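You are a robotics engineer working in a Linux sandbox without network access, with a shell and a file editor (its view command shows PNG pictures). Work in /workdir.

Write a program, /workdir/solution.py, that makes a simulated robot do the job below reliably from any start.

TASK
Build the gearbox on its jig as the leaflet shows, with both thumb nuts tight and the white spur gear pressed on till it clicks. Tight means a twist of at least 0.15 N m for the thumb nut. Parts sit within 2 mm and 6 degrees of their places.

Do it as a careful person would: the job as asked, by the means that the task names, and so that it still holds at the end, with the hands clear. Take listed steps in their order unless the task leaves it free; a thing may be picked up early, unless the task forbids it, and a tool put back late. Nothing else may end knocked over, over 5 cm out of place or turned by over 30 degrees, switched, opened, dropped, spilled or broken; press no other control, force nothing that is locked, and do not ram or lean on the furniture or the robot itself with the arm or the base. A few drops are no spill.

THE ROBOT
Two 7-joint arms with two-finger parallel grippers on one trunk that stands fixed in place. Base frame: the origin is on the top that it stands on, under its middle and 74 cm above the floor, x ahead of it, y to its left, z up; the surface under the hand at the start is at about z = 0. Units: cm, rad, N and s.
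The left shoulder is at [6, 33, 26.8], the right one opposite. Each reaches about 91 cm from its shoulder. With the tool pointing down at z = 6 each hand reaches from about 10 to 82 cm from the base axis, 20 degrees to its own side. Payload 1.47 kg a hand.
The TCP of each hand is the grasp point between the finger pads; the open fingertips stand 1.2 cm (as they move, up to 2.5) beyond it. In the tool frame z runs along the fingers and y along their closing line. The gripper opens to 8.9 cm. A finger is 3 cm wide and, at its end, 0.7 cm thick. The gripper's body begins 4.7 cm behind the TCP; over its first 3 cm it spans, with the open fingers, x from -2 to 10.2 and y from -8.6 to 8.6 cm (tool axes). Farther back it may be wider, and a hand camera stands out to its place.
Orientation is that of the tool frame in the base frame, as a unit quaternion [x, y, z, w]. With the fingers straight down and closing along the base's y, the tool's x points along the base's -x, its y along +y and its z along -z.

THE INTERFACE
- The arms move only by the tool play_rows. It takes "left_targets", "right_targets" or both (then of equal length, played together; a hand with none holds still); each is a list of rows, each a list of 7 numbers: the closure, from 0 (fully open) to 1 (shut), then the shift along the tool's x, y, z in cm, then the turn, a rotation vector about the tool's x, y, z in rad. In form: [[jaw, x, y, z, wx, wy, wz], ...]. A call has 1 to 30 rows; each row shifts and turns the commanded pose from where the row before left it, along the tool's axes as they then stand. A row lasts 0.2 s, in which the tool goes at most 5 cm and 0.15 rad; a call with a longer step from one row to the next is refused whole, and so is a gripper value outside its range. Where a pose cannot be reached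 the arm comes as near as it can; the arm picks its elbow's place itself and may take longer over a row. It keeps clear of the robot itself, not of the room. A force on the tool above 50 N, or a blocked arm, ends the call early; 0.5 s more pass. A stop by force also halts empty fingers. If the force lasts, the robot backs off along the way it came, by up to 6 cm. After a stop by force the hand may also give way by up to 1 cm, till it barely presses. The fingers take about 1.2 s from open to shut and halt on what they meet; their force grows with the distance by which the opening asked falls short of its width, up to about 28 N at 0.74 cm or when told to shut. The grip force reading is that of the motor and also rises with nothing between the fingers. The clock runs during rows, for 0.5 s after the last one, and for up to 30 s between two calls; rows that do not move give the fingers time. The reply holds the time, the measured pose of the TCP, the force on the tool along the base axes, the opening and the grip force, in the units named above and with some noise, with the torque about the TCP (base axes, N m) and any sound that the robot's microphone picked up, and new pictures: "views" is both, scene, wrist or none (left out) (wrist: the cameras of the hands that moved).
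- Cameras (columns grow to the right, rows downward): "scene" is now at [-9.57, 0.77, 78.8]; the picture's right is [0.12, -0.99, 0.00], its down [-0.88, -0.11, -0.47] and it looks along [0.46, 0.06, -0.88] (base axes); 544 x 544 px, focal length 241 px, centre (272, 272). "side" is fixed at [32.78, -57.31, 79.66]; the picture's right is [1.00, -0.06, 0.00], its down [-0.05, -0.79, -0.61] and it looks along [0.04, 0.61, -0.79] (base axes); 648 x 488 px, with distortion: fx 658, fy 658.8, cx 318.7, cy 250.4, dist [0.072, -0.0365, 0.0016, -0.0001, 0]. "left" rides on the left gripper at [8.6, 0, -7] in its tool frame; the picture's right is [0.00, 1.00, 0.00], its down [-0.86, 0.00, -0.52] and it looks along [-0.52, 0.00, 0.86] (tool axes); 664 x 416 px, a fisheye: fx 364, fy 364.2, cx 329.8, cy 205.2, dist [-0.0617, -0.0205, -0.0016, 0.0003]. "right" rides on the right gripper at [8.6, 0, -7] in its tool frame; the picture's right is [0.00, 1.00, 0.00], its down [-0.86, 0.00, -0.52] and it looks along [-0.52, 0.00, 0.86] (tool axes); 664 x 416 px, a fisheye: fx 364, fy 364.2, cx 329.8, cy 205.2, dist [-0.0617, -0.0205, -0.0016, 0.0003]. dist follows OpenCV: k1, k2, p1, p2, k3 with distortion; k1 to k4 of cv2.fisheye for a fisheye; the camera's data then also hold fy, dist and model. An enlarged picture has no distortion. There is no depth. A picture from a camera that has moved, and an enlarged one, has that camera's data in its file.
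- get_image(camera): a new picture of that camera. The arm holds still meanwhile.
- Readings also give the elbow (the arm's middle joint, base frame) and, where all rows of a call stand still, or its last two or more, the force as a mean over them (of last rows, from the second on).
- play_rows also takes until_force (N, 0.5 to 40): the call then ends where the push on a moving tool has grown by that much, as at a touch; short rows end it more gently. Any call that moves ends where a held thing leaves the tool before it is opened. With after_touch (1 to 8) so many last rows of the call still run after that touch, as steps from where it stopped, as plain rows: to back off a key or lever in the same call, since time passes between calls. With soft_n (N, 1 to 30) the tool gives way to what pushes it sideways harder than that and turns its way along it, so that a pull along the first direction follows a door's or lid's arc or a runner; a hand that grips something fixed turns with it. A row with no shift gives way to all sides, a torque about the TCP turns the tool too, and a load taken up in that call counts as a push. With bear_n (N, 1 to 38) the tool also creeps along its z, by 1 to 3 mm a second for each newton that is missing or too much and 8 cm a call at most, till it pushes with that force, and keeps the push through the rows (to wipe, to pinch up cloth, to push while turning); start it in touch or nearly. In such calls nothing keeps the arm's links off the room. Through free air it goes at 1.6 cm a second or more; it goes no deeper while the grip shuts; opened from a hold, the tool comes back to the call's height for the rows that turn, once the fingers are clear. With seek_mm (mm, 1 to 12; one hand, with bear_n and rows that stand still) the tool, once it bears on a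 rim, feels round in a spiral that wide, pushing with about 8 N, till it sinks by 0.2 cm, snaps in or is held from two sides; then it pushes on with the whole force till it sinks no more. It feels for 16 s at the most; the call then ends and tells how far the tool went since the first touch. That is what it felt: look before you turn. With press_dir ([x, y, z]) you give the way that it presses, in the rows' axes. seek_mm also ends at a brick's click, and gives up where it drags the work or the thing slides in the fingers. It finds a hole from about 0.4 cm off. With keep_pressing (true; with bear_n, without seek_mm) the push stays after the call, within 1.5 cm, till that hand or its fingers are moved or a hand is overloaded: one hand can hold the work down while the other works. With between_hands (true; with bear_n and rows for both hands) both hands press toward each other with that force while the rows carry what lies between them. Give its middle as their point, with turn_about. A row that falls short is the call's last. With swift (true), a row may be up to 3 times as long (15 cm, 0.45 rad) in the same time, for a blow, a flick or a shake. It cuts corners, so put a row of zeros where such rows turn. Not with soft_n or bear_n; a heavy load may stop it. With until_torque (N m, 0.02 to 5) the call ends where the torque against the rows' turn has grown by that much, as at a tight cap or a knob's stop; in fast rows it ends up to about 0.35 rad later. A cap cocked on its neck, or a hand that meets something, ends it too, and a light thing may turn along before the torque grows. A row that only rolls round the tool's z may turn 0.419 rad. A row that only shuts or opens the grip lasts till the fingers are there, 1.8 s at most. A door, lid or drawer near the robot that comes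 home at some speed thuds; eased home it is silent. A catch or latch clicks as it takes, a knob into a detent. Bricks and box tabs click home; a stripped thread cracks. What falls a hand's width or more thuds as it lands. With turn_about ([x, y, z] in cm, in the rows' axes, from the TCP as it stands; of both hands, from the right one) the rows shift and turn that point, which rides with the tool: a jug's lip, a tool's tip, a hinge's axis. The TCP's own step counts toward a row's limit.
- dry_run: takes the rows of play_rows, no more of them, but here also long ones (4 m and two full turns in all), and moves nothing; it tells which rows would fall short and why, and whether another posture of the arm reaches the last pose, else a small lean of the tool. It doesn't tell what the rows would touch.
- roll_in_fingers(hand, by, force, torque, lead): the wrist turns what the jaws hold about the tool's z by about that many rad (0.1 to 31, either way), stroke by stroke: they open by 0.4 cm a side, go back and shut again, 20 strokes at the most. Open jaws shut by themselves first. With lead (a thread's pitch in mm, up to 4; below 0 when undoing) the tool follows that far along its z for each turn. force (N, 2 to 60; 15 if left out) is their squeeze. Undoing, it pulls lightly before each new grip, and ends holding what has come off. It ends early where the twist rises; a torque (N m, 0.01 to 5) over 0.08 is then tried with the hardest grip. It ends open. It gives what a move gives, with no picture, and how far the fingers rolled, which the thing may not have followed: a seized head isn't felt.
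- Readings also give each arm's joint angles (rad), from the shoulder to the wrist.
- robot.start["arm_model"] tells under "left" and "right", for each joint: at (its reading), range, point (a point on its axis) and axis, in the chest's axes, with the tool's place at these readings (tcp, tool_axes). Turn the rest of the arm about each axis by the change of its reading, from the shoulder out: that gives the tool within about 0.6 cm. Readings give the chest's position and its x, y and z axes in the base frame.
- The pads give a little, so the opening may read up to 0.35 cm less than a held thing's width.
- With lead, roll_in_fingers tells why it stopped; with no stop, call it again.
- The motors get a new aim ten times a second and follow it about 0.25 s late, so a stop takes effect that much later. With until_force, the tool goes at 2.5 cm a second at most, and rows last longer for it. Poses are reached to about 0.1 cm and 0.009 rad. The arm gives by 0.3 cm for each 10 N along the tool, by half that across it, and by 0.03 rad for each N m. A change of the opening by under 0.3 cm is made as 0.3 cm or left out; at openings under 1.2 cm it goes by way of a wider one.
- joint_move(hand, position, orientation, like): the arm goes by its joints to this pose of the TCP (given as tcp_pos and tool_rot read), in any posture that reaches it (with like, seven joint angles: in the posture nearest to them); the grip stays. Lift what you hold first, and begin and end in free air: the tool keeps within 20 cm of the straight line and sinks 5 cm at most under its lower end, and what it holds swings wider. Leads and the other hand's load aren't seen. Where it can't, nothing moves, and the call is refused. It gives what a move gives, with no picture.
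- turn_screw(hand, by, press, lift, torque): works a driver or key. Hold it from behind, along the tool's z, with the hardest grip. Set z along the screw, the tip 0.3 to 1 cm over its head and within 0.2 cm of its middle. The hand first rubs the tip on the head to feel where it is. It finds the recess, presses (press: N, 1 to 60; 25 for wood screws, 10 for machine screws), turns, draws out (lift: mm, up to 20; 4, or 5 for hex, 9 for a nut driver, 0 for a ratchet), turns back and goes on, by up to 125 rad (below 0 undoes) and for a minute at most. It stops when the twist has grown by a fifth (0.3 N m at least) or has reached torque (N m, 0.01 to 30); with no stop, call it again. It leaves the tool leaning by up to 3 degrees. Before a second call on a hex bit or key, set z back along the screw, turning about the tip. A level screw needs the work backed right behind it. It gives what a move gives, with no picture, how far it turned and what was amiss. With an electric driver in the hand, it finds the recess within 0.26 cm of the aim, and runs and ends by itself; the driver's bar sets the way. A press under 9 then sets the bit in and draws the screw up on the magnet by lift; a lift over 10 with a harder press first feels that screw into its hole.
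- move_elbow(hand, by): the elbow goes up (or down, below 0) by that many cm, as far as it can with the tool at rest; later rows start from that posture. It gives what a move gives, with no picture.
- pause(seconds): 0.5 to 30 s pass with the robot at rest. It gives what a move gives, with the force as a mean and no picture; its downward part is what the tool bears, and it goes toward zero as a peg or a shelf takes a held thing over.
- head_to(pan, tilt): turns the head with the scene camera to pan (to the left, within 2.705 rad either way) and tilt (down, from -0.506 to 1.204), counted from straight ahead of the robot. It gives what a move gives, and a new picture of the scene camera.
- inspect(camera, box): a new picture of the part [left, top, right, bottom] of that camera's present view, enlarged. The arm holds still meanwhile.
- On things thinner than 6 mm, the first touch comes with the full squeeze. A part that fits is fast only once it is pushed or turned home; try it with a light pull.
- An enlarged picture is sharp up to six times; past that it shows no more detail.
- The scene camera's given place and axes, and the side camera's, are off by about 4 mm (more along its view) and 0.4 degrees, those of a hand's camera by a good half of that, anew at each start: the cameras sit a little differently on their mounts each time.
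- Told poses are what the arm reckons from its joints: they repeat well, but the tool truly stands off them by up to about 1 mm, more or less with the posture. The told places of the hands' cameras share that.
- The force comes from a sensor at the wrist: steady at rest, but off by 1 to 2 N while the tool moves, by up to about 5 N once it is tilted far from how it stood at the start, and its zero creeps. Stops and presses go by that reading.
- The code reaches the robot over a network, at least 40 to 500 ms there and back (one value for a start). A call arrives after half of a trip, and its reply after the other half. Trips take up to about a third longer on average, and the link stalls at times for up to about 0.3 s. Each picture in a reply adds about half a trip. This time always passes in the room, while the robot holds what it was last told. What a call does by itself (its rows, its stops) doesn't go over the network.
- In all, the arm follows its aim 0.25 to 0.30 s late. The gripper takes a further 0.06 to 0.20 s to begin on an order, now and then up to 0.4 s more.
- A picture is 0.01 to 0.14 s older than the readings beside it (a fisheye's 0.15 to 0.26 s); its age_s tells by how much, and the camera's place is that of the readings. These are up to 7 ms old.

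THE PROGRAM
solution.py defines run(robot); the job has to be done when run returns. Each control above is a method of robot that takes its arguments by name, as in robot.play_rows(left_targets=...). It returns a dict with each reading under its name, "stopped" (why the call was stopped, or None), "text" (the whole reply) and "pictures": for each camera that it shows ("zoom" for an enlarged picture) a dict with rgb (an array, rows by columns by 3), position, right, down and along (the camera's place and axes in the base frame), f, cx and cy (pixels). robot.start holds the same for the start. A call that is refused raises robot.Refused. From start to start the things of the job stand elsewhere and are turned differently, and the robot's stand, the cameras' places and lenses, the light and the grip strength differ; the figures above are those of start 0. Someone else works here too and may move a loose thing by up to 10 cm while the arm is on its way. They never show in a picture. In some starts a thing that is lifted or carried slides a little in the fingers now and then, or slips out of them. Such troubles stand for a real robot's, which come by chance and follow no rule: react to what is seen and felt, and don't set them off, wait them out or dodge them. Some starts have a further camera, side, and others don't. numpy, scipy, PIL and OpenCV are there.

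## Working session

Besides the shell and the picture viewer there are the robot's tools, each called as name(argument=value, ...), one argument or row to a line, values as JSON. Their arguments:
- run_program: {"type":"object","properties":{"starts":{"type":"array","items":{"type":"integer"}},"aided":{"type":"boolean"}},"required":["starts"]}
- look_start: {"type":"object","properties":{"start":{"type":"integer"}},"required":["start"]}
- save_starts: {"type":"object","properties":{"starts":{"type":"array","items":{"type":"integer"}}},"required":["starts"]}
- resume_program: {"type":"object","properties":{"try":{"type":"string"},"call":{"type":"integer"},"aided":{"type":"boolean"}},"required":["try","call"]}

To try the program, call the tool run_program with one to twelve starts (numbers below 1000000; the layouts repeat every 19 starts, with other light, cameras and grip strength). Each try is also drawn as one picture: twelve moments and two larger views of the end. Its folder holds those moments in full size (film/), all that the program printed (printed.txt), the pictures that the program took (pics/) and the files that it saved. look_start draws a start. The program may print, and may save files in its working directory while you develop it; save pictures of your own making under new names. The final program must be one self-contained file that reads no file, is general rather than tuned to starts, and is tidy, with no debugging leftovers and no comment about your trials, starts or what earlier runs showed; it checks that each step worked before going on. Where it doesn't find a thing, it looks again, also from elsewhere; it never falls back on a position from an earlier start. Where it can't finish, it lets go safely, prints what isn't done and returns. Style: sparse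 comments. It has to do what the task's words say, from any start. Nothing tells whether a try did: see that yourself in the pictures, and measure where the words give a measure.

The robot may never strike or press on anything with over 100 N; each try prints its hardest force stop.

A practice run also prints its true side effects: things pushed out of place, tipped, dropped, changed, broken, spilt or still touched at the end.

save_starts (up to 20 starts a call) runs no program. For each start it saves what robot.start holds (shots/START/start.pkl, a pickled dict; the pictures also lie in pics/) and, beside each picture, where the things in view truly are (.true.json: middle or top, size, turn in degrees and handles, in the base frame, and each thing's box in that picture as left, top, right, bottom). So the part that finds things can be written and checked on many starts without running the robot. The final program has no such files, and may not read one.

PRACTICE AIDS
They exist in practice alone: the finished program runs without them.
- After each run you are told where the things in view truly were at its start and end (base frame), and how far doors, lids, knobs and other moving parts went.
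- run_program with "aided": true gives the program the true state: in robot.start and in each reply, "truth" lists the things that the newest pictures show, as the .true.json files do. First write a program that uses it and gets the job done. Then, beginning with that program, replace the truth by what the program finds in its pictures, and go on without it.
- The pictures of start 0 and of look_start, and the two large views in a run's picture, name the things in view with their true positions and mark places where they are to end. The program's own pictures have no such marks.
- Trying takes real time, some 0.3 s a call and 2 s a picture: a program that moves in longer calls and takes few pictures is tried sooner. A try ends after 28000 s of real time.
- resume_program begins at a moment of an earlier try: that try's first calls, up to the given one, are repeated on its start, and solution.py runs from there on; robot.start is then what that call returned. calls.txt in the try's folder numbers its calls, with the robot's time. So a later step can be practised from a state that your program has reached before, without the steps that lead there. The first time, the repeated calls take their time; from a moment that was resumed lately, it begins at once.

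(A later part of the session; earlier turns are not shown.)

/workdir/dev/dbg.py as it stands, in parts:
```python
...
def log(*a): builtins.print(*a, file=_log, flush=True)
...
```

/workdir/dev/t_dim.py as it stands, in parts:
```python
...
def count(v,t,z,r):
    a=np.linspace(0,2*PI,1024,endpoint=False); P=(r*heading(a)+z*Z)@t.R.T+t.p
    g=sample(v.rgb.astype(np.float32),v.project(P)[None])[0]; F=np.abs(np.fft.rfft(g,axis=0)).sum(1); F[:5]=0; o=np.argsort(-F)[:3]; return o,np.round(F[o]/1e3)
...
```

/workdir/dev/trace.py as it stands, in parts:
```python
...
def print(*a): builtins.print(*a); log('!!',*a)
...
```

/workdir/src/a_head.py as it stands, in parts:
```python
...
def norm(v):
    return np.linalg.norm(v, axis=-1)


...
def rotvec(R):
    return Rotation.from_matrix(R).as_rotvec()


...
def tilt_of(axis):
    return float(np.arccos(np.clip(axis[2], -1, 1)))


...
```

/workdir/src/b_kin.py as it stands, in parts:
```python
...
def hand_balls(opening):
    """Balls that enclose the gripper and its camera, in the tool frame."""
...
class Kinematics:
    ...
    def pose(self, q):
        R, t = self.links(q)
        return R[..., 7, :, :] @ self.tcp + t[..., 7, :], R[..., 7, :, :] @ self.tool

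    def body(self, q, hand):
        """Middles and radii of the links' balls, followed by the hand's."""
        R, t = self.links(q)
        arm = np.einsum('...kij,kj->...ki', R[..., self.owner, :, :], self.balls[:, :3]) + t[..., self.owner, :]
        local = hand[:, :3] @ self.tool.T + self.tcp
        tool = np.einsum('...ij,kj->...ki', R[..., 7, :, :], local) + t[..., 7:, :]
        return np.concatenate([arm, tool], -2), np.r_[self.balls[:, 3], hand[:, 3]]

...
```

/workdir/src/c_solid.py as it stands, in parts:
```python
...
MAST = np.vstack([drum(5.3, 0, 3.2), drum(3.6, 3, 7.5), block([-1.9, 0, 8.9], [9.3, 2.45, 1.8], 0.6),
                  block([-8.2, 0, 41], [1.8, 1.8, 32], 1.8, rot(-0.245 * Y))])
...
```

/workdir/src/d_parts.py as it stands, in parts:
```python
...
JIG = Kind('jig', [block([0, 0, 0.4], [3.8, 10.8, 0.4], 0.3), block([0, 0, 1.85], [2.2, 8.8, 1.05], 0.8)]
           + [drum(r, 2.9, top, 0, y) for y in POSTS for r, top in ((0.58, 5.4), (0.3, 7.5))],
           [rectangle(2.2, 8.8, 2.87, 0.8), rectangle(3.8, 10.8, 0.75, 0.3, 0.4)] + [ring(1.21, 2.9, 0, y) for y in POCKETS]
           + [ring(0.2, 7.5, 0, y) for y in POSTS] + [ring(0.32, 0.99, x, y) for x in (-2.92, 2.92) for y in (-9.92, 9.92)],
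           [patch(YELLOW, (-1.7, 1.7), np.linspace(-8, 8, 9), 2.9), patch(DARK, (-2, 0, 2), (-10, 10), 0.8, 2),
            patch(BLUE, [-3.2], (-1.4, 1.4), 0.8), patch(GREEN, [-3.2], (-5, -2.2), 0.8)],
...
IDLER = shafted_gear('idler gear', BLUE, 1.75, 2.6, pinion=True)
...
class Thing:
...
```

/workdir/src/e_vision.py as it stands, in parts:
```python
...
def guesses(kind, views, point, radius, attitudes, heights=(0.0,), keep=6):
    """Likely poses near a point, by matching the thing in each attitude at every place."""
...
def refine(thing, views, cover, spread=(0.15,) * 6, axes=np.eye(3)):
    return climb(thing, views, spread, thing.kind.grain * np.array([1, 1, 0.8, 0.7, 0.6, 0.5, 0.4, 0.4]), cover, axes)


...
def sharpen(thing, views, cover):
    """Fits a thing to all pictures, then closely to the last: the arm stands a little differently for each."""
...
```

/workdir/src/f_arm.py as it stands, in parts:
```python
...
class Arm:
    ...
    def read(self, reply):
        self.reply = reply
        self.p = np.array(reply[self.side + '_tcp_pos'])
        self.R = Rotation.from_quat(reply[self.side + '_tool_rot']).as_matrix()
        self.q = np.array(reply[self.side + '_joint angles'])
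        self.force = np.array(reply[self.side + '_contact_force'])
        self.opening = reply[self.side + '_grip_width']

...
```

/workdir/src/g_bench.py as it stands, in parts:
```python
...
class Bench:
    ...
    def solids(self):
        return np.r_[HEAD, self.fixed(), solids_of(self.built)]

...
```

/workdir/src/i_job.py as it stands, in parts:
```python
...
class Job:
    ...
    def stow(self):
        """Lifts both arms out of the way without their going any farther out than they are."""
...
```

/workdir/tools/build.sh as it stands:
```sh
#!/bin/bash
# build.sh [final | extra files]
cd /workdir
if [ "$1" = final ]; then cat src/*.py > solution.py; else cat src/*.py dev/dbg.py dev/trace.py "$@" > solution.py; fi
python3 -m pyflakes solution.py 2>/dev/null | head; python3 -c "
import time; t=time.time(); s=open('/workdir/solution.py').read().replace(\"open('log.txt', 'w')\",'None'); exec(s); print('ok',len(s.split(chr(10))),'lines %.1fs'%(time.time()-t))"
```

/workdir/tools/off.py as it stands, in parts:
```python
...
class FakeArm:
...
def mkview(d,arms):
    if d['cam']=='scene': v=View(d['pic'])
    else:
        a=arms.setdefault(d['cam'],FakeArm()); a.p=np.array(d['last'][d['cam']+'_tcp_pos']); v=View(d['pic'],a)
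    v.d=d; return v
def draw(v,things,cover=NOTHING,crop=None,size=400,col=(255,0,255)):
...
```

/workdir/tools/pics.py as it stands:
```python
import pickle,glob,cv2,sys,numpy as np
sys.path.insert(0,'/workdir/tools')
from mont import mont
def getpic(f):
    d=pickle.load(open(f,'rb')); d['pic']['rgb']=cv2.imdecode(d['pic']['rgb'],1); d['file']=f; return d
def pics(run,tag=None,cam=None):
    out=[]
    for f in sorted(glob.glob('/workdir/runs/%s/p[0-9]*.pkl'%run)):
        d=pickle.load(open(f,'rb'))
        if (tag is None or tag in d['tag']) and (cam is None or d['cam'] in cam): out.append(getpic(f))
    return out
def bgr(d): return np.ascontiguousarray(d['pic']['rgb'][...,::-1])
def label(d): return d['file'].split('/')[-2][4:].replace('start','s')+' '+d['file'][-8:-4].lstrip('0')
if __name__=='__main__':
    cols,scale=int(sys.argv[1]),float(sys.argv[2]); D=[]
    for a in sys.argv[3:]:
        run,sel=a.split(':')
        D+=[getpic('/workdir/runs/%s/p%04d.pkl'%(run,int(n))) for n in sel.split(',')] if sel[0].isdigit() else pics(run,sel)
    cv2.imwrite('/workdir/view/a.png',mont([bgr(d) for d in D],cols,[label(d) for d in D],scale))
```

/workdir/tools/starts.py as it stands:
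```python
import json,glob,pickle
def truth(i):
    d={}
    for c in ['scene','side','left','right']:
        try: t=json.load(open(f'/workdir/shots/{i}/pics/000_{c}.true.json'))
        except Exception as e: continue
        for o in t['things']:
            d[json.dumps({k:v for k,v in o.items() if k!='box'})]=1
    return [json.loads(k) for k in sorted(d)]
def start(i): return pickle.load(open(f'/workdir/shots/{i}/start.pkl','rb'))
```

View /workdir/view/a.png

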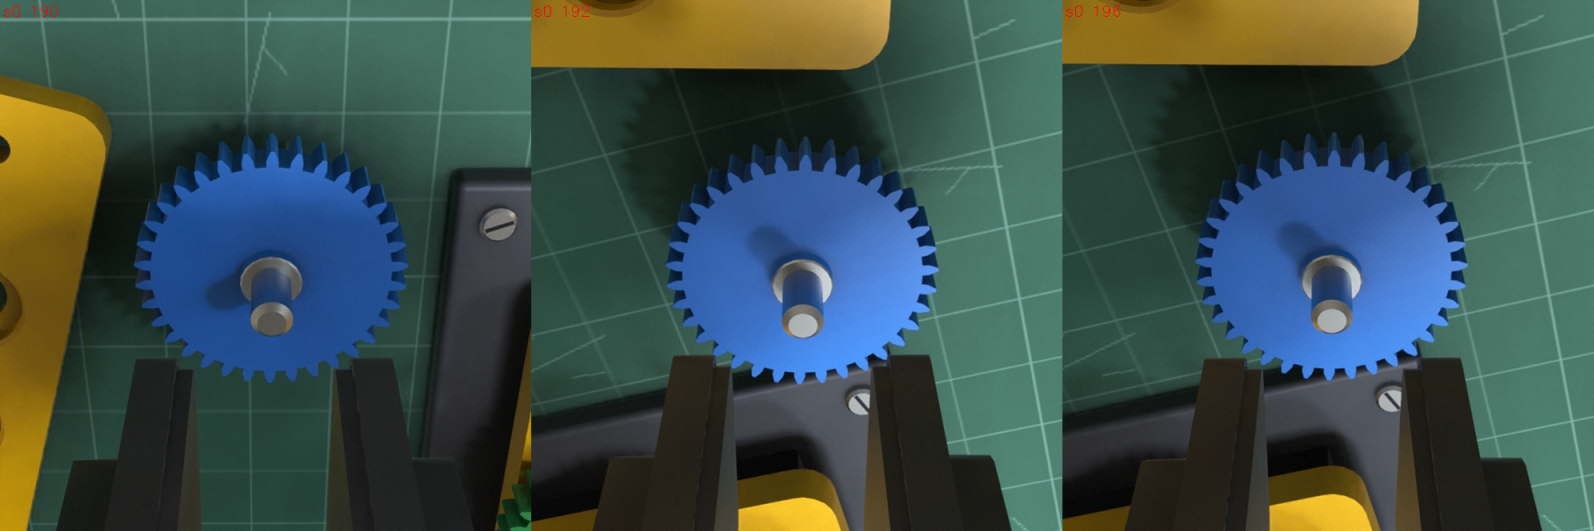

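```bash
cd /workdir && cat tools/load.py dev/t_loc.py; cat > /tmp/t1.py <<'E'
exec(open('/workdir/tools/off.py').read())
arms={'left':FakeArm()}; arms['left'].mount=np.array([0.13,-0.05,0.01,-0.0047,0.0051,0.0002])
jig=Thing(JIG,[29.53,6.01,0]); cover=np.r_[MAST,jig.solids()]
ims=[]
for n in (190,192):
    v=mkview(getpic('/workdir/runs/014_start0/p%04d.pkl'%n),arms)
    pt=np.array([37.34,-3.62,2.11])
    G=guesses(IDLER,[v],pt,2.2,IDLER.attitudes,(0,2.9),10)
    for g in G:
        r=refine(g,[v],cover,[0.15]*6); s=sharpen(r,[v],cover)
        print(n,np.round(g.middle,2),round(np.degrees(tilt_of(g.axis))),round(g.score,2),'|',np.round(r.middle,2),round(np.degrees(tilt_of(r.axis))),round(r.score,2),'|',np.round(s.middle,2),round(np.degrees(tilt_of(s.axis))),round(s.score,2))
    t=Thing(IDLER,[37.2,-3.7,0]); r=refine(t,[v],cover,[0.15]*6); s=sharpen(r,[v],cover); print('true',r.score,s.score,s.middle)
    ims.append(draw(v,[s],cover,4,600))
cv2.imwrite('/workdir/view/a.png',np.hstack(ims))
E
python3 /tmp/t1.py
```

```text
import sys,glob,os
sys.path.insert(0,'/workdir/tools')
def source(upto='z'):
    return ''.join(open(f).read() for f in sorted(glob.glob('/workdir/src/*.py')) if os.path.basename(f)[0]<=upto)
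def load(g,upto='z'):
    for f in sorted(glob.glob('/workdir/src/*.py')):
        if os.path.basename(f)[0]<=upto: exec(compile(open(f).read(),f,'exec'),g)
    g['np'].set_printoptions(suppress=True,linewidth=200,precision=3)
import sys; A=sys.argv[1:]; __name__='x'; exec(open('/workdir/dev/t_part.py').read())
for name,kind in KINDS.items():
    if A and not any(a in name for a in A): continue
    out=[]; neg=[]
    for run in runs('01[23]_*'):
        for V,o in groups(run,name)[:1]:
            P=np.array(o['centre']); t0=time.time()
            s=locate(kind,V[:1],P+[.9,-.7,0],2.5,(0,1.5),NOTHING); dt=time.time()-t0
            s2=sharpen(s,V,NOTHING)
            out.append('%.2f/%.2f'%(s.score,s2.score) if max(norm(s.middle-P),norm(s2.middle-P))<.35 and abs(np.degrees(tilt_of(s.axis))-o['tilt'])<3 else '%s:%.2f/%.2f d%.2f/%.2f t%.0f/%.0f'%(run[9:],s.score,s2.score,norm(s.middle-P),norm(s2.middle-P),np.degrees(tilt_of(s.axis))-o['tilt'],np.degrees(tilt_of(s2.axis))-o['tilt']))
        other=[n for n in KINDS if n!=name and n!='top plate'][len(neg)%5] if kind.round else 'idler gear'
        for V,o in groups(run,other)[:1]:
            neg.append('%s %.2f'%(other[:3],locate(kind,V[:1],np.array(o['centre']),2.5,(0,1.5),NOTHING).score))
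    print(name,'%.1fs'%dt,'  '.join(out)); print('   NEG',', '.join(neg))
190 [37.35 -2.93  1.92] 143 0.35 | [37.26 -3.29  1.76] 152 0.44 | [37.25 -3.5   1.96] 155 0.34
190 [37.35 -4.29  3.96] 143 0.35 | [37.49 -4.15  3.66] 144 0.38 | [37.48 -4.12  3.55] 142 0.29
190 [37.35 -2.93  1.92] 37 0.34 | [37.26 -3.25  1.6 ] 12 0.48 | [37.27 -3.24  1.62] 10 0.37
190 [37.35 -4.29  3.96] 37 0.34 | [37.25 -3.94  3.39] 18 0.42 | [37.27 -3.85  3.24] 17 0.34
190 [37.35 -3.78  2.17] 0 0.31 | [37.26 -3.63  2.01] 1 0.84 | [37.27 -3.66  2.07] 0 0.85
190 [37.35 -5.14  4.47] 0 0.31 | [37.62 -4.87  4.11] 13 0.32 | [37.65 -4.88  4.15] 13 0.28
190 [37.52 -3.44  2.17] 180 0.29 | [37.26 -3.45  1.89] 179 0.68 | [37.27 -3.64  2.19] 180 0.65
190 [37.52 -4.8   4.47] 180 0.29 | [37.5  -4.52  3.74] 170 0.36 | [37.52 -4.42  3.61] 171 0.3
190 [37.01 -3.61  2.43] 125 0.28 | [37.   -3.66  2.41] 128 0.35 | [37.01 -3.78  2.6 ] 129 0.25
190 [37.18 -5.48  5.49] 125 0.28 | [37.08 -4.95  5.16] 123 0.29 | [37.09 -4.98  5.2 ] 123 0.21
true 0.8343384063691422 0.8532243253078855 [37.266 -3.656  2.065]
192 [37.69 -3.78  2.43] 0 0.35 | [37.33 -3.68  2.17] 1 0.69 | [37.24 -3.66  2.04] 0 0.83
192 [39.05 -4.12  4.72] 0 0.35 | [38.77 -4.01  4.02] 5 0.38 | [38.48 -3.97  3.66] 6 0.33
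192 [36.5  -3.78  1.92] 37 0.34 | [36.94 -3.6   1.82] 26 0.49 | [37.09 -3.62  1.94] 26 0.38
192 [37.69 -3.95  3.7 ] 37 0.34 | [37.79 -3.94  3.68] 34 0.38 | [37.69 -3.94  3.51] 35 0.32
192 [36.5  -3.78  1.92] 143 0.31 | [36.89 -3.61  1.69] 152 0.44 | [37.02 -3.64  1.81] 154 0.36
192 [37.69 -3.95  3.7 ] 143 0.31 | [37.74 -3.56  3.36] 147 0.4 | [37.64 -3.54  3.2 ] 148 0.32
192 [37.01 -3.61  2.17] 161 0.3 | [37.11 -3.63  1.99] 179 0.68 | [37.24 -3.66  2.18] 180 0.69
192 [38.37 -3.95  4.21] 161 0.3 | [38.32 -3.6   4.2 ] 164 0.34 | [38.3  -3.62  4.08] 167 0.27
192 [37.18 -5.31  2.43] 125 0.29 | [37.21 -5.48  2.78] 111 0.3 | [37.26 -5.49  2.84] 110 0.23
192 [38.37 -5.48  4.47] 125 0.29 | [38.2  -5.63  4.41] 106 0.33 | [38.24 -5.61  4.53] 105 0.25
true 0.8147767602899338 0.829717046198199 [37.242 -3.658  2.039]
```

```bash
cd /workdir && cat dev/t_part.py && tail -3 runs/014_start0/log.txt && ls runs && python3 - <<'E'
import re
def sub(f,a,b,n=1):
    s=open(f).read(); assert s.count(a)>=1,(f,a); 
    if n==1: assert s.count(a)==1,(f,a,s.count(a))
    open(f,'w').write(s.replace(a,b))
open('/workdir/tools/ed.py','w').write('''import glob
def sub(k,a,b):
    f=glob.glob('/workdir/src/%s_*.py'%k)[0] if len(k)==1 else k
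    s=open(f).read(); assert s.count(a)==1,(f,a[:60],s.count(a)); open(f,'w').write(s.replace(a,b))
def fn(k,name,new):
    """replace a function or method by name"""
    import re
    f=glob.glob('/workdir/src/%s_*.py'%k)[0]; L=open(f).read().split('\\n')
    new=new.strip('\\n'); ind=len(new)-len(new.lstrip(' ')) if new else None
    I=[i for i,l in enumerate(L) if re.match(r' *(def|class) %s[(:]'%name,l) and (ind is None or len(l)-len(l.lstrip(' '))==ind)]; assert len(I)==1,(name,I)
    i=I[0]; ind=len(L[i])-len(L[i].lstrip(' ')); j=i+1
    while j<len(L) and (not L[j].strip() or len(L[j])-len(L[j].lstrip(' '))>ind): j+=1
    if new:
        while not L[j-1].strip(): j-=1
    L[i:j]=new.split('\\n') if new else []
    open(f,'w').write('\\n'.join(L))
''')
E
```

```text
exec(open('/workdir/tools/off.py').read())
KINDS={'idler gear':IDLER,'output gear':OUTPUT,'input gear':INPUT,'spur gear':SPUR,'thumb nut':NUT,'gearbox bearing':BEARING,'top plate':PLATE}
M=pickle.load(open('/workdir/dev/mounts.pkl','rb'))
def groups(run,name):
    D=pics(run,name); D=[d for d in D if d['tag']==name]; out=[]
    for a,b in zip(D[::2],D[1::2]):
        arms={}; V=[mkview(d,arms) for d in (a,b)]
        for c,arm in arms.items():
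            if c in M.get(run,{}): arm.mount=M[run][c].copy()
        for v in V: v.place()
        g=V[0].ground(V[0].size[None]/2,1.5)[0]
        T=[o for d in (a,b) for o in d['truth'] or [] if o['name']==name]
        if not T: continue
        o=min(T,key=lambda o:norm(np.array(o['centre'])-g)); out.append((V,o))
    return out
if __name__=='__main__':
    name=[k for k in KINDS if sys.argv[1] in k][0]; kind=KINDS[name]; ims=[]
    for run in runs('01[23]_*'):
        for V,o in groups(run,name):
            t0=time.time(); P=np.array(o['centre'])
            G=guesses(kind,V,P+[.5,-.4,0],1.5,kind.attitudes,(0,1.3),keep=4); t1=time.time()
            C=[climb(g,V,[.15,.15,.15,.15,.15,.15 if kind.round else .03],[kind.grain*k for k in(1,1,.8,.7,.6,.5,.4,.4)]) for g in G]; t2=time.time()
            c=max(C,key=lambda t:t.score)
            s=settle(c,V,[.2,.2,.2,.1,.1,.1]); t3=time.time()
            print(run[4:],V[0].d['cam'][0],'*' if V[0].arm.mount.any() else ' ','tilt',o['tilt'],'%.0f'%np.degrees(tilt_of(s.axis)),np.round(s.middle-P,2),'g',np.round([g.score for g in G],2),'c',np.round([g.score for g in C],2),np.round(s.shares,2),'%.1f %.1f %.1f'%(t1-t0,t2-t1,t3-t2))
            ims+=[draw(v,[s],crop=kind.size*1.05,size=330) for v in V]
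    cv2.imwrite('/workdir/view/a.png',mont(ims[:24],6))
   [221] t444 jm l [44.92 15.38 46.83] [ 0.41 -0.34  0.02  1.78 -0.    1.4   0.29]
   [222] t446 jm l [17.69 32.97 66.14] [ 1.66 -0.78  0.16  1.32 -0.88  2.52  1.02] OFF [ 0.   -0.9   0.    1.45  0.    2.    0.  ]
real 641
002_start0
003_start0
004_start0
005_start0
006_start0
007_start0
008_start0
009_start0
010_start0
011_start0
012_start1
012_start11
012_start13
013_start1
013_start12
013_start16
013_start2
013_start3
013_start4
013_start5
013_start8
014_start0
```

```bash
cd /workdir && grep -n -B1 "OFF\|REFUSED" runs/0{12,13,14}_*/log.txt | sed -E 's/ +/ /g' | cut -c1-230 | head -60; grep -c " jm " runs/014_start0/log.txt; tail -8 runs/014_start0/calls.txt | cut -c1-300
```

```text
runs/012_start11/log.txt-34-spur gear [ 37.9 -22.6 0.8] right cost 0.23 plan 0.09
runs/012_start11/log.txt:35: [26] t36 jm r [ 38.85 -21.64 10. ] [ 0.47 -0.19 -0.15 2.65 -0.04 0.68 -0.42] OFF [ 0.56 -0.19 -0.23 2.65 -0.07 0.68 -0.4 ]
--
runs/012_start11/log.txt-47- [34] t46 jm r [ 39.68 -14.18 19.32] [ 0.44 -0.24 0.07 2.4 0.02 0.98 2.59]
runs/012_start11/log.txt:48: [35] t52 jm r [ 39.34 -12.05 11.3 ] [ 0.64 -0.07 -0.08 2.48 -0.01 0.73 -1.79] OFF [ 0.5 -0.07 0.06 2.48 0.01 0.73 -1.8 ]
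--
runs/012_start11/log.txt-56-thumb nut [36.5 4.9 0.6] right cost 0.33 plan 0.06
runs/012_start11/log.txt:57: [41] t58 jm r [37.17 6.07 9.8 ] [ 0.67 0.28 0.23 2.1 -0.09 0.78 -0.09] OFF [ 0.72 0.28 0.18 2.1 -0.07 0.77 -0.1 ]
--
runs/012_start11/log.txt-59-thumb nut [36.5 4.9 0.6] right cost 0.24 plan 0.07
runs/012_start11/log.txt:60: [43] t61 jm r [35.54 5.85 9.8 ] [ 0.73 0.25 0.2 2.14 -0.07 0.76 -1.39] OFF [ 0.78 0.24 0.14 2.14 -0.05 0.76 -1.4 ]
--
runs/013_start1/log.txt-22- [17] t23 jm r [21.28 34.39 19.41] [ 1.26 0.94 0.22 0.76 -0.18 1.46 -0.94]
runs/013_start1/log.txt:23: [18] t24 jm r [30.34 28.23 16.74] [ 1.2 0.93 0.14 0.83 -0.3 1.54 -1.03] OFF [ 1.23 0.93 0.08 0.82 -0.26 1.54 -1.05]
runs/013_start1/log.txt:24: [19] t26 jm r [22.06 28.22 16.46] [ 0.94 0.68 0.54 1.36 -0.35 1.2 -2.68] OFF [ 0.97 0.67 0.49 1.36 -0.32 1.19 -2.7 ]
runs/013_start1/log.txt-25- [20] pic right jig
runs/013_start1/log.txt:26: [21] t29 jm r [41.32 -6.54 40.38] [ 0.57 -0.06 0.17 1.61 -0.18 1.64 -1.34] OFF [ 0.47 -0.06 0.27 1.6 -0.18 1.64 -1.34]
--
runs/013_start1/log.txt-32-input gear [49.2 11.4 2.6] left cost 0.23 plan 0.06
runs/013_start1/log.txt:33: [26] t38 jm l [48.24 10.44 11.8 ] [ 0.35 0.18 0.14 2.16 -0.04 0.81 -1.83] OFF [ 0.4 0.18 0.09 2.16 -0.02 0.8 -1.85]
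--
runs/013_start12/log.txt-23-idler gear [ 48. -32.6 1.8] right cost 0.77 plan 0.05
runs/013_start12/log.txt:24: [18] t28 jm r [ 47.04 -33.56 11. ] [ 0.24 -0.01 -0.26 2.43 -0.01 0.72 2.35] OFF [ 0.52 -0.01 -0.53 2.43 -0.01 0.73 2.35]
--
runs/013_start12/log.txt-51- [36] t50 jm r [45.88 -5.84 12.83] [ 0.47 0.17 0.13 2.14 -0.03 0.84 -2. ]
runs/013_start12/log.txt:52: [37] t52 jm r [46.29 -7.82 13.23] [ 0.54 0.14 0.02 2.17 -0. 0.84 -0.49] OFF [ 0.59 0.14 -0.03 2.16 0.01 0.84 -0.49]
--
runs/013_start12/log.txt-57-input gear [17. -0.1 2.6] right cost 0.19 plan 0.09
runs/013_start12/log.txt:58: [41] t58 jm r [18.35 -0.1 11.8 ] [ 0.9 -0.23 0.32 2.62 0.11 0.74 1.13] OFF [ 0.97 -0.23 0.24 2.62 0.08 0.74 1.15]
--
runs/013_start16/log.txt-1- [1] t4 jm r [ 22.13 -33. 50.08] [ 0. -0.8 -0. 1.85 0. 2.09 0. ]
runs/013_start16/log.txt:2: [2] t7 jm l [22.12 33. 66.07] [ 0.07 -0.16 -0.05 0.61 -0.01 2.69 0.02] OFF [ 0. -0.17 -0. 0.62 0. 2.68 0. ]
--
runs/013_start16/log.txt-14-jig [19.48 0.96 3. ] right cost 0.24 plan 0.06
runs/013_start16/log.txt:15: [12] t16 jm r [21.47 4.39 16.46] [ 0.68 -0.15 0.49 2.38 0.09 0.9 0.07] OFF [ 0.62 -0.16 0.54 2.38 0.1 0.9 0.05]
--
runs/013_start16/log.txt-31- [23] t32 jm l [33.44 3.07 34.28] [ 0.59 -0.38 0.17 2.13 0.14 1.24 1.29]
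runs/013_start16/log.txt:32: [24] t35 jm l [ 7.65 -16.06 13.69] [1.12 0.03 0.41 2.42 0.25 0.37 2.61] OFF [1.23 0.03 0.29 2.42 0.27 0.37 2.6 ]
--
runs/013_start16/log.txt-34-output gear [ 6.3 -21.1 2.1] left cost 1.38 plan 0.76
runs/013_start16/log.txt:35: [26] t38 jm l [ 15.29 -15.91 19.98] [0.85 0.09 0.31 2.12 0.7 0.99 1.28] OFF [0.92 0.09 0.25 2.12 0.71 0.99 1.27]
--
runs/013_start16/log.txt-68-gearbox bearing [ 4.3 13.8 1.7] right cost 0.63 plan 0.12
runs/013_start16/log.txt:69: [50] t76 jm r [32.84 -5.48 30.02] [ 0.84 -0.31 -0.12 2.15 0.12 1.32 1.36] OFF [ 0.92 -0.31 -0.18 2.15 0.1 1.32 1.38]
--
runs/013_start16/log.txt-82- [61] t91 jm r [33.84 24.74 17.81] [ 1.14 0.64 -0.02 1.28 0.02 1.22 1.11]
runs/013_start16/log.txt:83: [62] t93 jm r [43.28 -9.58 42.29] [ 0.73 -0.08 -0.17 1.57 -0. 1.65 0.57] OFF [ 0.57 -0.08 -0.01 1.57 0.01 1.65 0.56]
--
runs/013_start2/log.txt-38-output gear [47.1 16.8 2.1] left cost 0.18 plan 0.06
runs/013_start2/log.txt:39: [30] t54 jm l [46.15 15.86 11.3 ] [ 0.22 0.06 0.18 2.33 -0.02 0.74 -1.94] OFF [ 0.37 0.06 0.03 2.33 -0. 0.75 -1.95]
--
runs/013_start2/log.txt-42-spur gear [24.2 32.4 1.3] right cost 1.25 plan 0.06
runs/013_start2/log.txt:43: [33] t61 jm r [44.17 -4.76 40.71] [ 0.55 0.03 0.11 1.49 -0.05 1.62 0.93] OFF [ 0.6 0.03 0.06 1.49 -0.05 1.62 0.92]
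--
runs/013_start2/log.txt-48- [37] pic right spur gear
runs/013_start2/log.txt:49: [38] t70 jm r [44.68 -3.96 41.48] [ 0.7 0.07 -0.02 1.42 -0.05 1.65 0.27] OFF [ 0.61 0.07 0.07 1.42 -0.06 1.65 0.28]
--
runs/013_start2/log.txt-58-thumb nut [17.2 36.3 0.6] right cost 1.82 plan 0.30
runs/013_start2/log.txt:59: [45] t86 jm r [43.53 -1.49 41.51] [ 0.56 0.09 0.16 1.39 -0.05 1.66 0.98] OFF [ 0.67 0.09 0.05 1.39 -0.04 1.66 0.98]
--
46
215 434.5 s joint_move
216 434.6 s inspect
217 439.6 s play_rows
218 440.5 s play_rows
219 441.4 s play_rows
220 442.3 s play_rows
221 443.9 s joint_move
222 446.2 s joint_move
```

```bash
cd /workdir && grep -n -B1 "OFF\|REFUSED" runs/014_*/log.txt | sed -E 's/ +/ /g' | cut -c1-230 | head -40; grep -n " jm " runs/014_start0/log.txt | tail -3; head -8 runs/014_start0/log.txt | cut -c1-200; cat > /tmp/t2.py <<'E'
exec(open('/workdir/tools/off.py').read())
from starts import *
s=start(0); k=Kinematics(s['arm_model']['left'],np.array(s['chest position']))
print(k.limits)
for q in ([1.66,-0.78,0.16,1.32,-0.88,2.52,1.02],[0,-0.9,0,1.45,0,2,0]):
    p,R=k.pose(np.array(q)); print(p,rotvec(R))
E
python3 /tmp/t2.py
```

```text
13- [12] pic left 
14: [13] t31 jm l [30.03 6.72 12. ] [ 0.5 -0.22 0.33 2.6 0.11 0.75 -2.29] OFF [ 0.45 -0.23 0.39 2.6 0.12 0.75 -2.3 ]
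--
421- [221] t444 jm l [44.92 15.38 46.83] [ 0.41 -0.34 0.02 1.78 -0. 1.4 0.29]
422: [222] t446 jm l [17.69 32.97 66.14] [ 1.66 -0.78 0.16 1.32 -0.88 2.52 1.02] OFF [ 0. -0.9 0. 1.45 0. 2. 0. ]
408:   [215] t434 jm l [38.54 -4.01 11.4 ] [ 0.81  0.22  0.04  2.11 -0.01  0.8   0.59]
421:   [221] t444 jm l [44.92 15.38 46.83] [ 0.41 -0.34  0.02  1.78 -0.    1.4   0.29]
422:   [222] t446 jm l [17.69 32.97 66.14] [ 1.66 -0.78  0.16  1.32 -0.88  2.52  1.02] OFF [ 0.   -0.9   0.    1.45  0.    2.    0.  ]
   [1] t2 jm l [32.71 37.68 51.67] [ 0.68 -0.86 -0.4   1.85 -0.27  1.77 -1.18]
   [2] t4 jm l [17.69 32.97 66.14] [ 0.01 -0.9   0.    1.44 -0.01  2.    0.  ]
   [3] t7 jm r [ 39.52 -25.59  52.25] [ 0.36 -0.52 -0.11  1.74 -0.01  1.62 -1.31]
   [4] t9 jm r [ 17.67 -33.02  66.13] [ 0.   -0.9  -0.    1.45  0.    2.    0.  ]
   [5] pic scene 
 find_jig: jig[30.04  6.7   3.75] t0 s1.09['leafl[53.57 15.38 11.  ] t0 s0.81', 'leafl[ 52.76 -57.96  11.  ] t0 s0.71'] (9.5s)
   [6] t20 jm l [38.84 16.01 43.99] [ 0.21 -0.56  0.21  2.02  0.06  1.38  1.15]
   [7] t22 jm l [30.04  6.71 12.  ] [ 0.42 -0.23  0.42  2.6   0.13  0.75  2.29]
[[-3.054  3.054]
 [-2.025  2.059]
 [-3.054  3.054]
 [-0.052  3.159]
 [-3.054  3.054]
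 [-1.658  3.107]
 [-3.054  3.054]]
[17.775 33.062 66.099] [2.999 0.002 0.91 ]
[17.693 32.971 66.136] [-3.005  0.    -0.916]
```

```bash
cd /workdir && cat > dev/e9.py <<'E'

def _run(robot):
    job=Job(robot); job.stow(); a=job.arms[0]
    def jm(q):
        q=np.array(q); p,R=a.kin.pose(q)
        try: a.read(robot.joint_move(hand='left',position=p.tolist(),like=q.tolist(),orientation=Rotation.from_matrix(R).as_quat().tolist()))
        except robot.Refused: pass
    A=[0.41,-0.34,0.02,1.78,0,1.4,0.29]
    rng=np.random.default_rng(0)
    for k in range(4):
        jm(A); jm(a.parked)
    for k in range(8):
        jm(np.array(A)+rng.normal(0,.15,7)); jm(a.parked)
    for k in range(8):
        jm(np.array(A)); jm(a.parked+rng.normal(0,.05,7))
    for k in range(8):
        jm(np.array(A)+rng.normal(0,.15,7)); jm([0,-0.9,0,1.6,0,1.6,0])
    log(a.reply['text'])
E
tools/build.sh dev/e9.py
```

```text
ok 1898 lines 0.3s
!! ok 1898 lines 0.3s
```

run_program(
  starts=[0],
)

```text
start 0: the program ran to its end; ended at 138 s after 60 calls; force stops 0; side effects: none; picture: runs/015_start0/film.png
truly, at the start (base frame, cm): gearbox bearing middle [19.7, 23.8, 1.7], turned -77.0 degrees; gearbox bearing middle [24.4, 24.9, 1.7], turned -77.0 degrees; gearbox bearing middle [29.0, 26.0, 1.7], turned -77.0 degrees; gearbox bearing middle [20.8, 19.1, 1.7], turned -77.0 degrees; gearbox bearing middle [25.5, 20.2, 1.7], turned -77.0 degrees; gearbox bearing middle [30.2, 21.3, 1.7], turned -77.0 degrees; output gear middle [20.3, 3.3, 2.1], turned -2.0 degrees; idler gear middle [37.2, -3.7, 2.1], turned 74.0 degrees; input gear middle [37.4, 17.9, 2.6], turned -68.0 degrees; top plate middle [44.8, 1.7, 0.5], turned -106.0 degrees; thumb nut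 middle [44.9, 17.2, 0.6], turned -42.0 degrees; thumb nut middle [41.0, -20.5, 0.6], turned -2.0 degrees; spur gear middle [39.1, -19.0, 2.0], turned 19.0 degrees; gear block middle [30.8, -17.2, 0.6], turned -104.0 degrees; bearing board middle [24.9, 22.5, 0.8], turned -77.0 degrees; gearbox leaflet middle [62.4, 14.7, 13.3], turned -88.0 degrees
truly, at the end (base frame, cm): gearbox bearing middle [19.7, 23.8, 1.7], turned -77.0 degrees; gearbox bearing middle [24.4, 24.9, 1.7], turned -77.0 degrees; gearbox bearing middle [29.0, 26.0, 1.7], turned -77.0 degrees; gearbox bearing middle [20.8, 19.1, 1.7], turned -77.0 degrees; gearbox bearing middle [25.5, 20.2, 1.7], turned -77.0 degrees; gearbox bearing middle [30.2, 21.3, 1.7], turned -77.0 degrees; output gear middle [20.3, 3.3, 2.1], turned -2.0 degrees; idler gear middle [37.2, -3.7, 2.1], turned 74.0 degrees; input gear middle [37.4, 17.9, 2.6], turned -68.0 degrees; top plate middle [44.8, 1.7, 0.5], turned -106.0 degrees; thumb nut middle [44.9, 17.2, 0.6], turned -42.0 degrees; thumb nut middle [41.0, -20.5, 0.6], turned -2.0 degrees; spur gear middle [39.1, -19.0, 2.0], turned 19.0 degrees
```

```bash
cd /workdir && sed -E 's/ +/ /g' runs/015_start0/log.txt | awk 'NR>4' | grep -n "OFF\|REF" | cut -c1-200;  tail -22 runs/015_start0/log.txt | cut -c1-200
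```

```text
2: [6] t14 jm l [17.69 32.97 66.14] [ 1.66 -0.77 0.17 1.32 -0.89 2.53 1.01] OFF [ 0. -0.9 0. 1.45 0. 2. 0. ]
4: [8] t19 jm l [17.69 32.97 66.14] [ 1.65 -0.77 0.16 1.32 -0.88 2.52 1.02] OFF [ 0. -0.9 0. 1.45 0. 2. 0. ]
6: [10] t24 jm l [17.69 32.97 66.14] [ 1.66 -0.78 0.16 1.32 -0.88 2.52 1.02] OFF [ 0. -0.9 0. 1.45 0. 2. 0. ]
8: [12] t28 jm l [17.69 32.97 66.14] [ 1.67 -0.78 0.16 1.32 -0.89 2.52 1.02] OFF [ 0. -0.9 0. 1.45 0. 2. 0. ]
10: [14] t33 jm l [17.69 32.97 66.14] [ 1.67 -0.77 0.17 1.32 -0.89 2.52 1.02] OFF [ 0. -0.9 0. 1.45 0. 2. 0. ]
11: [15] t37 jm l [49.17 17.55 63. ] [-1.51 -0.92 0.58 1.58 1.4 1.78 -0.42] OFF [ 0.55 -0.45 -0.17 1.69 0.01 1.05 0.26]
14: [18] t43 jm l [17.69 32.97 66.14] [-0.87 -0.87 -0.08 1.41 0.49 2.16 -0.56] OFF [ 0. -0.9 0. 1.45 0. 2. 0. ]
16: [20] t49 jm l [17.69 32.97 66.14] [-0.87 -0.87 -0.08 1.41 0.49 2.16 -0.57] OFF [ 0. -0.9 0. 1.45 0. 2. 0. ]
18: [22] t55 jm l [17.69 32.97 66.14] [ 1.66 -0.77 0.16 1.31 -0.89 2.52 1.02] OFF [ 0. -0.9 0. 1.45 0. 2. 0. ]
20: [24] t59 jm l [17.69 32.97 66.14] [ 0.81 -0.87 0.07 1.41 -0.46 2.14 0.53] OFF [ 0. -0.9 0. 1.45 0. 2. 0. ]
22: [26] t64 jm l [17.69 32.97 66.14] [ 1.66 -0.77 0.16 1.32 -0.88 2.52 1.02] OFF [ 0. -0.9 0. 1.45 0. 2. 0. ]
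24: [28] t69 jm l [17.69 32.97 66.14] [ 1.66 -0.78 0.16 1.32 -0.88 2.52 1.02] OFF [ 0. -0.9 0. 1.45 0. 2. 0. ]
26: [30] t74 jm l [19.42 35.61 67.88] [-0.41 -0.84 -0.09 1.41 0.26 1.98 -0.19] OFF [ 0.02 -0.87 -0.06 1.42 -0.02 1.94 0.09]
28: [32] t81 jm l [18.95 32.08 62.86] [-1.94 -0.8 -0.08 1.36 0.87 2.69 -1.33] OFF [-0.02 -0.88 -0.01 1.53 0.07 2.03 -0.11]
30: [34] t86 jm l [19.34 28.58 67.98] [ 0.53 -0.84 0.08 1.41 -0.24 1.96 0.29] OFF [ 0. -0.87 0.05 1.42 0.09 1.93 -0.03]
32: [36] t90 jm l [18.02 29.37 66.11] [ 1.13 -0.78 0.14 1.39 -0.63 2.24 0.61] OFF [ 0.05 -0.9 0.1 1.46 -0.03 1.98 -0.05]
34: [38] t95 jm l [18.28 33.69 62.18] [ 1.72 -0.81 0.04 1.37 -0.74 2.6 1.16] OFF [-0.06 -0.87 0.03 1.51 -0.04 2.08 -0.01]
36: [40] t100 jm l [16.88 32.18 65.87] [ 1.66 -0.82 0.17 1.35 -0.81 2.46 0.99] OFF [ 0.08 -0.92 -0.04 1.46 0.05 2.01 -0.03]
38: [42] t104 jm l [16.66 32.92 66.46] [ 1.66 -0.76 0.23 1.35 -0.95 2.55 1.09] OFF [-0.07 -0.97 0.03 1.5 -0.01 1.95 0.04]
40: [44] t109 jm l [14.5 31.77 70.49] [ 0.93 -0.81 0.26 1.27 -0.66 2.21 0.64] OFF [-0.06 -0.94 0.03 1.34 0.02 1.97 0.01]
42: REFUSED joint_move it found no way there; nothing moved [ 0. -0.9 0. 1.6 0. 1.6 0. ]
44: REFUSED joint_move it found no way there; nothing moved [ 0. -0.9 0. 1.6 0. 1.6 0. ]
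46: REFUSED joint_move it found no way there; nothing moved [ 0. -0.9 0. 1.6 0. 1.6 0. ]
48: [49] t122 jm l [25.93 32.97 69.55] [-1.97 -0.84 -0.1 1.47 1.34 2.46 -0.9 ] OFF [ 0. -0.9 0. 1.6 0. 1.6 0. ]
50: REFUSED joint_move it found no way there; nothing moved [ 0. -0.9 0. 1.6 0. 1.6 0. ]
52: [52] t130 jm l [25.93 32.97 69.55] [ 1.73 -0.86 0.07 1.48 -1.18 2.29 0.84] OFF [ 0. -0.9 0. 1.6 0. 1.6 0. ]
56: [56] t138 jm l [25.93 32.97 69.55] [ 1.73 -0.86 0.07 1.48 -1.18 2.29 0.85] OFF [ 0. -0.9 0. 1.6 0. 1.6 0. ]
   [56] t138 jm l [25.93 32.97 69.55] [ 1.73 -0.86  0.07  1.48 -1.18  2.29  0.85] OFF [ 0.  -0.9  0.   1.6  0.   1.6  0. ]
time: 137.5
left_tcp_pos: [25.93, 32.97, 69.55]
left_tool_rot: [0.912, 0.0, 0.41, 0.002]
left_contact_force: [-0.8, -0.9, 0.0]
left_ft_torque: [0.11, -0.08, 0.1]
left_grip_width: 8.88
left_finger_force: 0.1
left_joint angles: [1.731, -0.864, 0.072, 1.484, -1.182, 2.29, 0.846]
left_elbow: [8.71, 51.71, 49.78]
right_tcp_pos: [17.67, -33.01, 66.13]
right_tool_rot: [0.957, -0.001, 0.292, 0.002]
right_contact_force: [-0.5, 0.1, 0.2]
right_ft_torque: [-0.01, -0.04, -0.01]
right_grip_width: 8.88
right_finger_force: 0.0
right_joint angles: [0.002, -0.901, 0.002, 1.45, -0.003, 2.0, 0.0]
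right_elbow: [-13.72, -32.99, 49.07]
chest position: [0.0, -0.02, 26.8]
chest axes: [[1.0, -0.0001, 0.0], [0.0001, 1.0, 0.0], [0.0, 0.0, 1.0]]
head pan, tilt: [0.12, 1.084]
real 119
```

```bash
cd /workdir && cat > /tmp/t2.py <<'E'
exec(open('/workdir/tools/off.py').read())
from starts import *
import re
s=start(0); k=Kinematics(s['arm_model']['left'],np.array(s['chest position']))
q=np.array(s['left_joint angles']); 
def m(a,b):
    Q=np.linspace(a,b,21); P,R=k.pose(Q); C,r=k.body(Q,hand_balls(8.8))
    return 'dev %.1f up %.1f low %.1f maxz %.0f miny %.0f maxdq %.2f'%(norm(P-np.linspace(P[0],P[-1],21)).max(),P[:,2].max()-max(P[0,2],P[-1,2]),P[:,2].min()-min(P[0,2],P[-1,2]),(C[...,2]+r).max(),(C[...,1]-r).min(),np.abs(a-b).max())
for l in open('/workdir/runs/015_start0/log.txt'):
    A=[np.array(x.split(),float) for x in re.findall(r'\[([-0-9. e]+)\]',l)]; A=[a for a in A if len(a)==7]
    if ' jm l' in l:
        print(l[3:8],'OFF' if 'OFF' in l else 'ok ',m(q,A[0]),'| like',m(q,A[1]) if len(A)>1 else ''); q=A[0]
    elif 'REFUSED' in l: print('REF',m(q,A[0]))
E
python3 /tmp/t2.py | head -70
```

```text
[1] t ok  dev 2.7 up 0.0 low 0.0 maxz 81 miny 17 maxdq 1.16 | like 
[2] t ok  dev 2.9 up 0.0 low 0.0 maxz 93 miny 20 maxdq 1.19 | like 
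[5] t ok  dev 5.3 up 0.0 low 0.0 maxz 93 miny 7 maxdq 0.60 | like 
[6] t OFF dev 10.9 up 0.0 low 0.0 maxz 93 miny 4 maxdq 1.26 | like dev 5.3 up 0.0 low 0.0 maxz 93 miny 7 maxdq 0.60
[7] t ok  dev 10.9 up 0.0 low 0.0 maxz 93 miny 4 maxdq 1.26 | like 
[8] t OFF dev 10.8 up 0.0 low 0.0 maxz 93 miny 4 maxdq 1.25 | like dev 5.3 up 0.0 low 0.0 maxz 93 miny 7 maxdq 0.60
[9] t ok  dev 10.7 up 0.0 low 0.0 maxz 93 miny 4 maxdq 1.24 | like 
[10]  OFF dev 10.9 up 0.0 low 0.0 maxz 93 miny 4 maxdq 1.25 | like dev 5.3 up 0.0 low 0.0 maxz 93 miny 7 maxdq 0.60
[11]  ok  dev 10.9 up 0.0 low 0.0 maxz 93 miny 4 maxdq 1.25 | like 
[12]  OFF dev 11.0 up 0.0 low 0.0 maxz 93 miny 4 maxdq 1.26 | like dev 5.3 up 0.0 low 0.0 maxz 93 miny 7 maxdq 0.60
[13]  ok  dev 10.3 up 0.0 low 0.0 maxz 93 miny 3 maxdq 1.25 | like 
[14]  OFF dev 10.2 up 0.0 low 0.0 maxz 93 miny 3 maxdq 1.25 | like dev 5.5 up 0.0 low 0.0 maxz 93 miny 5 maxdq 0.55
[15]  OFF dev 25.1 up 0.0 low -4.1 maxz 93 miny -0 maxdq 3.18 | like dev 12.0 up 0.1 low -0.0 maxz 93 miny 6 maxdq 1.47
[16]  ok  dev 9.8 up 0.0 low 0.0 maxz 93 miny 6 maxdq 1.51 | like 
[17]  ok  dev 2.9 up 0.0 low 0.0 maxz 93 miny 18 maxdq 0.45 | like 
[18]  OFF dev 7.6 up 0.0 low 0.0 maxz 93 miny 13 maxdq 1.08 | like dev 2.9 up 0.0 low 0.0 maxz 93 miny 18 maxdq 0.45
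[19]  ok  dev 12.9 up 0.0 low 0.0 maxz 93 miny -1 maxdq 1.49 | like 
[20]  OFF dev 12.9 up 0.0 low 0.0 maxz 93 miny -1 maxdq 1.49 | like dev 7.0 up 0.0 low 0.0 maxz 93 miny -1 maxdq 0.71
[21]  ok  dev 10.2 up 0.0 low 0.0 maxz 93 miny 13 maxdq 1.21 | like 
[22]  OFF dev 11.8 up 0.0 low 0.0 maxz 93 miny 9 maxdq 1.32 | like dev 4.7 up 0.0 low 0.0 maxz 93 miny 17 maxdq 0.60
[23]  ok  dev 11.0 up 0.0 low 0.0 maxz 93 miny 1 maxdq 1.31 | like 
[24]  OFF dev 4.8 up 0.0 low 0.0 maxz 93 miny 4 maxdq 0.93 | like dev 5.6 up 0.0 low 0.0 maxz 93 miny 4 maxdq 0.79
[25]  ok  dev 4.2 up 0.0 low 0.0 maxz 93 miny -3 maxdq 0.68 | like 
[26]  OFF dev 7.8 up 0.0 low 0.0 maxz 93 miny -3 maxdq 1.10 | like dev 7.1 up 0.0 low 0.0 maxz 93 miny -3 maxdq 0.67
[27]  ok  dev 12.0 up 0.0 low 0.0 maxz 93 miny 1 maxdq 1.31 | like 
[28]  OFF dev 12.1 up 0.0 low 0.0 maxz 93 miny 1 maxdq 1.31 | like dev 6.7 up 0.0 low 0.0 maxz 93 miny 5 maxdq 0.79
[29]  ok  dev 10.9 up 0.0 low 0.0 maxz 93 miny 4 maxdq 1.26 | like 
[30]  OFF dev 7.7 up 0.0 low 0.0 maxz 94 miny 7 maxdq 0.81 | like dev 5.3 up 0.0 low 0.0 maxz 94 miny 7 maxdq 0.53
[31]  ok  dev 7.7 up 0.0 low 0.0 maxz 94 miny 8 maxdq 0.81 | like 
[32]  OFF dev 18.2 up 0.0 low 0.0 maxz 91 miny 8 maxdq 2.34 | like dev 4.7 up 0.0 low 0.0 maxz 91 miny 8 maxdq 0.63
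[33]  ok  dev 18.3 up 0.0 low 0.0 maxz 91 miny 7 maxdq 2.35 | like 
[34]  OFF dev 3.7 up 0.0 low 0.0 maxz 94 miny 7 maxdq 0.56 | like dev 4.9 up 0.0 low 0.0 maxz 94 miny 7 maxdq 0.53
[35]  ok  dev 3.7 up 0.0 low 0.0 maxz 94 miny 7 maxdq 0.55 | like 
[36]  OFF dev 6.4 up 0.0 low 0.0 maxz 93 miny 6 maxdq 0.83 | like dev 4.6 up 0.0 low 0.0 maxz 92 miny 7 maxdq 0.57
[37]  ok  dev 6.5 up 0.0 low 0.0 maxz 93 miny 6 maxdq 0.84 | like 
[38]  OFF dev 11.1 up 0.0 low 0.0 maxz 91 miny 5 maxdq 1.32 | like dev 5.1 up 0.0 low 0.0 maxz 91 miny 7 maxdq 0.68
[39]  ok  dev 11.1 up 0.0 low 0.0 maxz 91 miny 5 maxdq 1.31 | like 
[40]  OFF dev 11.4 up 0.0 low 0.0 maxz 92 miny 4 maxdq 1.25 | like dev 5.1 up 0.0 low 0.0 maxz 92 miny 7 maxdq 0.60
[41]  ok  dev 11.3 up 0.0 low 0.0 maxz 92 miny 4 maxdq 1.25 | like 
[42]  OFF dev 10.7 up 0.0 low 0.0 maxz 92 miny 4 maxdq 1.25 | like dev 5.9 up 0.0 low 0.0 maxz 92 miny 7 maxdq 0.63
[43]  ok  dev 10.9 up 0.0 low 0.0 maxz 92 miny 4 maxdq 1.25 | like 
[44]  OFF dev 6.7 up 0.0 low 0.0 maxz 94 miny 6 maxdq 0.80 | like dev 6.8 up 0.0 low 0.0 maxz 94 miny 7 maxdq 0.61
[45]  ok  dev 5.5 up 0.0 low 0.0 maxz 94 miny 0 maxdq 0.88 | like 
REF dev 4.3 up 0.0 low 0.0 maxz 92 miny 0 maxdq 0.59
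[46]  ok  dev 0.6 up 0.0 low 0.0 maxz 79 miny -2 maxdq 0.43 | like 
REF dev 6.5 up 0.0 low 0.0 maxz 92 miny -2 maxdq 0.68
[47]  ok  dev 2.1 up 0.0 low 0.0 maxz 81 miny -2 maxdq 0.38 | like 
REF dev 2.6 up 0.0 low 0.0 maxz 92 miny 20 maxdq 0.60
[48]  ok  dev 3.9 up 0.0 low 0.0 maxz 81 miny -9 maxdq 0.39 | like 
[49]  OFF dev 20.8 up 0.0 low 0.0 maxz 92 miny -9 maxdq 2.55 | like dev 7.9 up 0.0 low 0.0 maxz 92 miny -9 maxdq 0.58
[50]  ok  dev 17.1 up 0.0 low 0.0 maxz 92 miny 3 maxdq 2.42 | like 
REF dev 5.6 up 0.0 low 0.0 maxz 92 miny 3 maxdq 0.62
[51]  ok  dev 0.6 up 0.0 low 0.0 maxz 83 miny 1 maxdq 0.21 | like 
[52]  OFF dev 9.1 up 0.0 low 0.0 maxz 92 miny 1 maxdq 1.34 | like dev 3.8 up 0.0 low 0.0 maxz 92 miny 1 maxdq 0.44
[53]  ok  dev 9.1 up 0.3 low 0.0 maxz 92 miny 6 maxdq 1.34 | like 
[54]  ok  dev 3.2 up 0.0 low 0.0 maxz 92 miny 8 maxdq 0.56 | like 
[55]  ok  dev 4.8 up 0.0 low 0.0 maxz 92 miny 12 maxdq 0.48 | like 
[56]  OFF dev 9.3 up 0.0 low 0.0 maxz 92 miny 8 maxdq 1.38 | like dev 4.8 up 0.0 low 0.0 maxz 92 miny 12 maxdq 0.48
```

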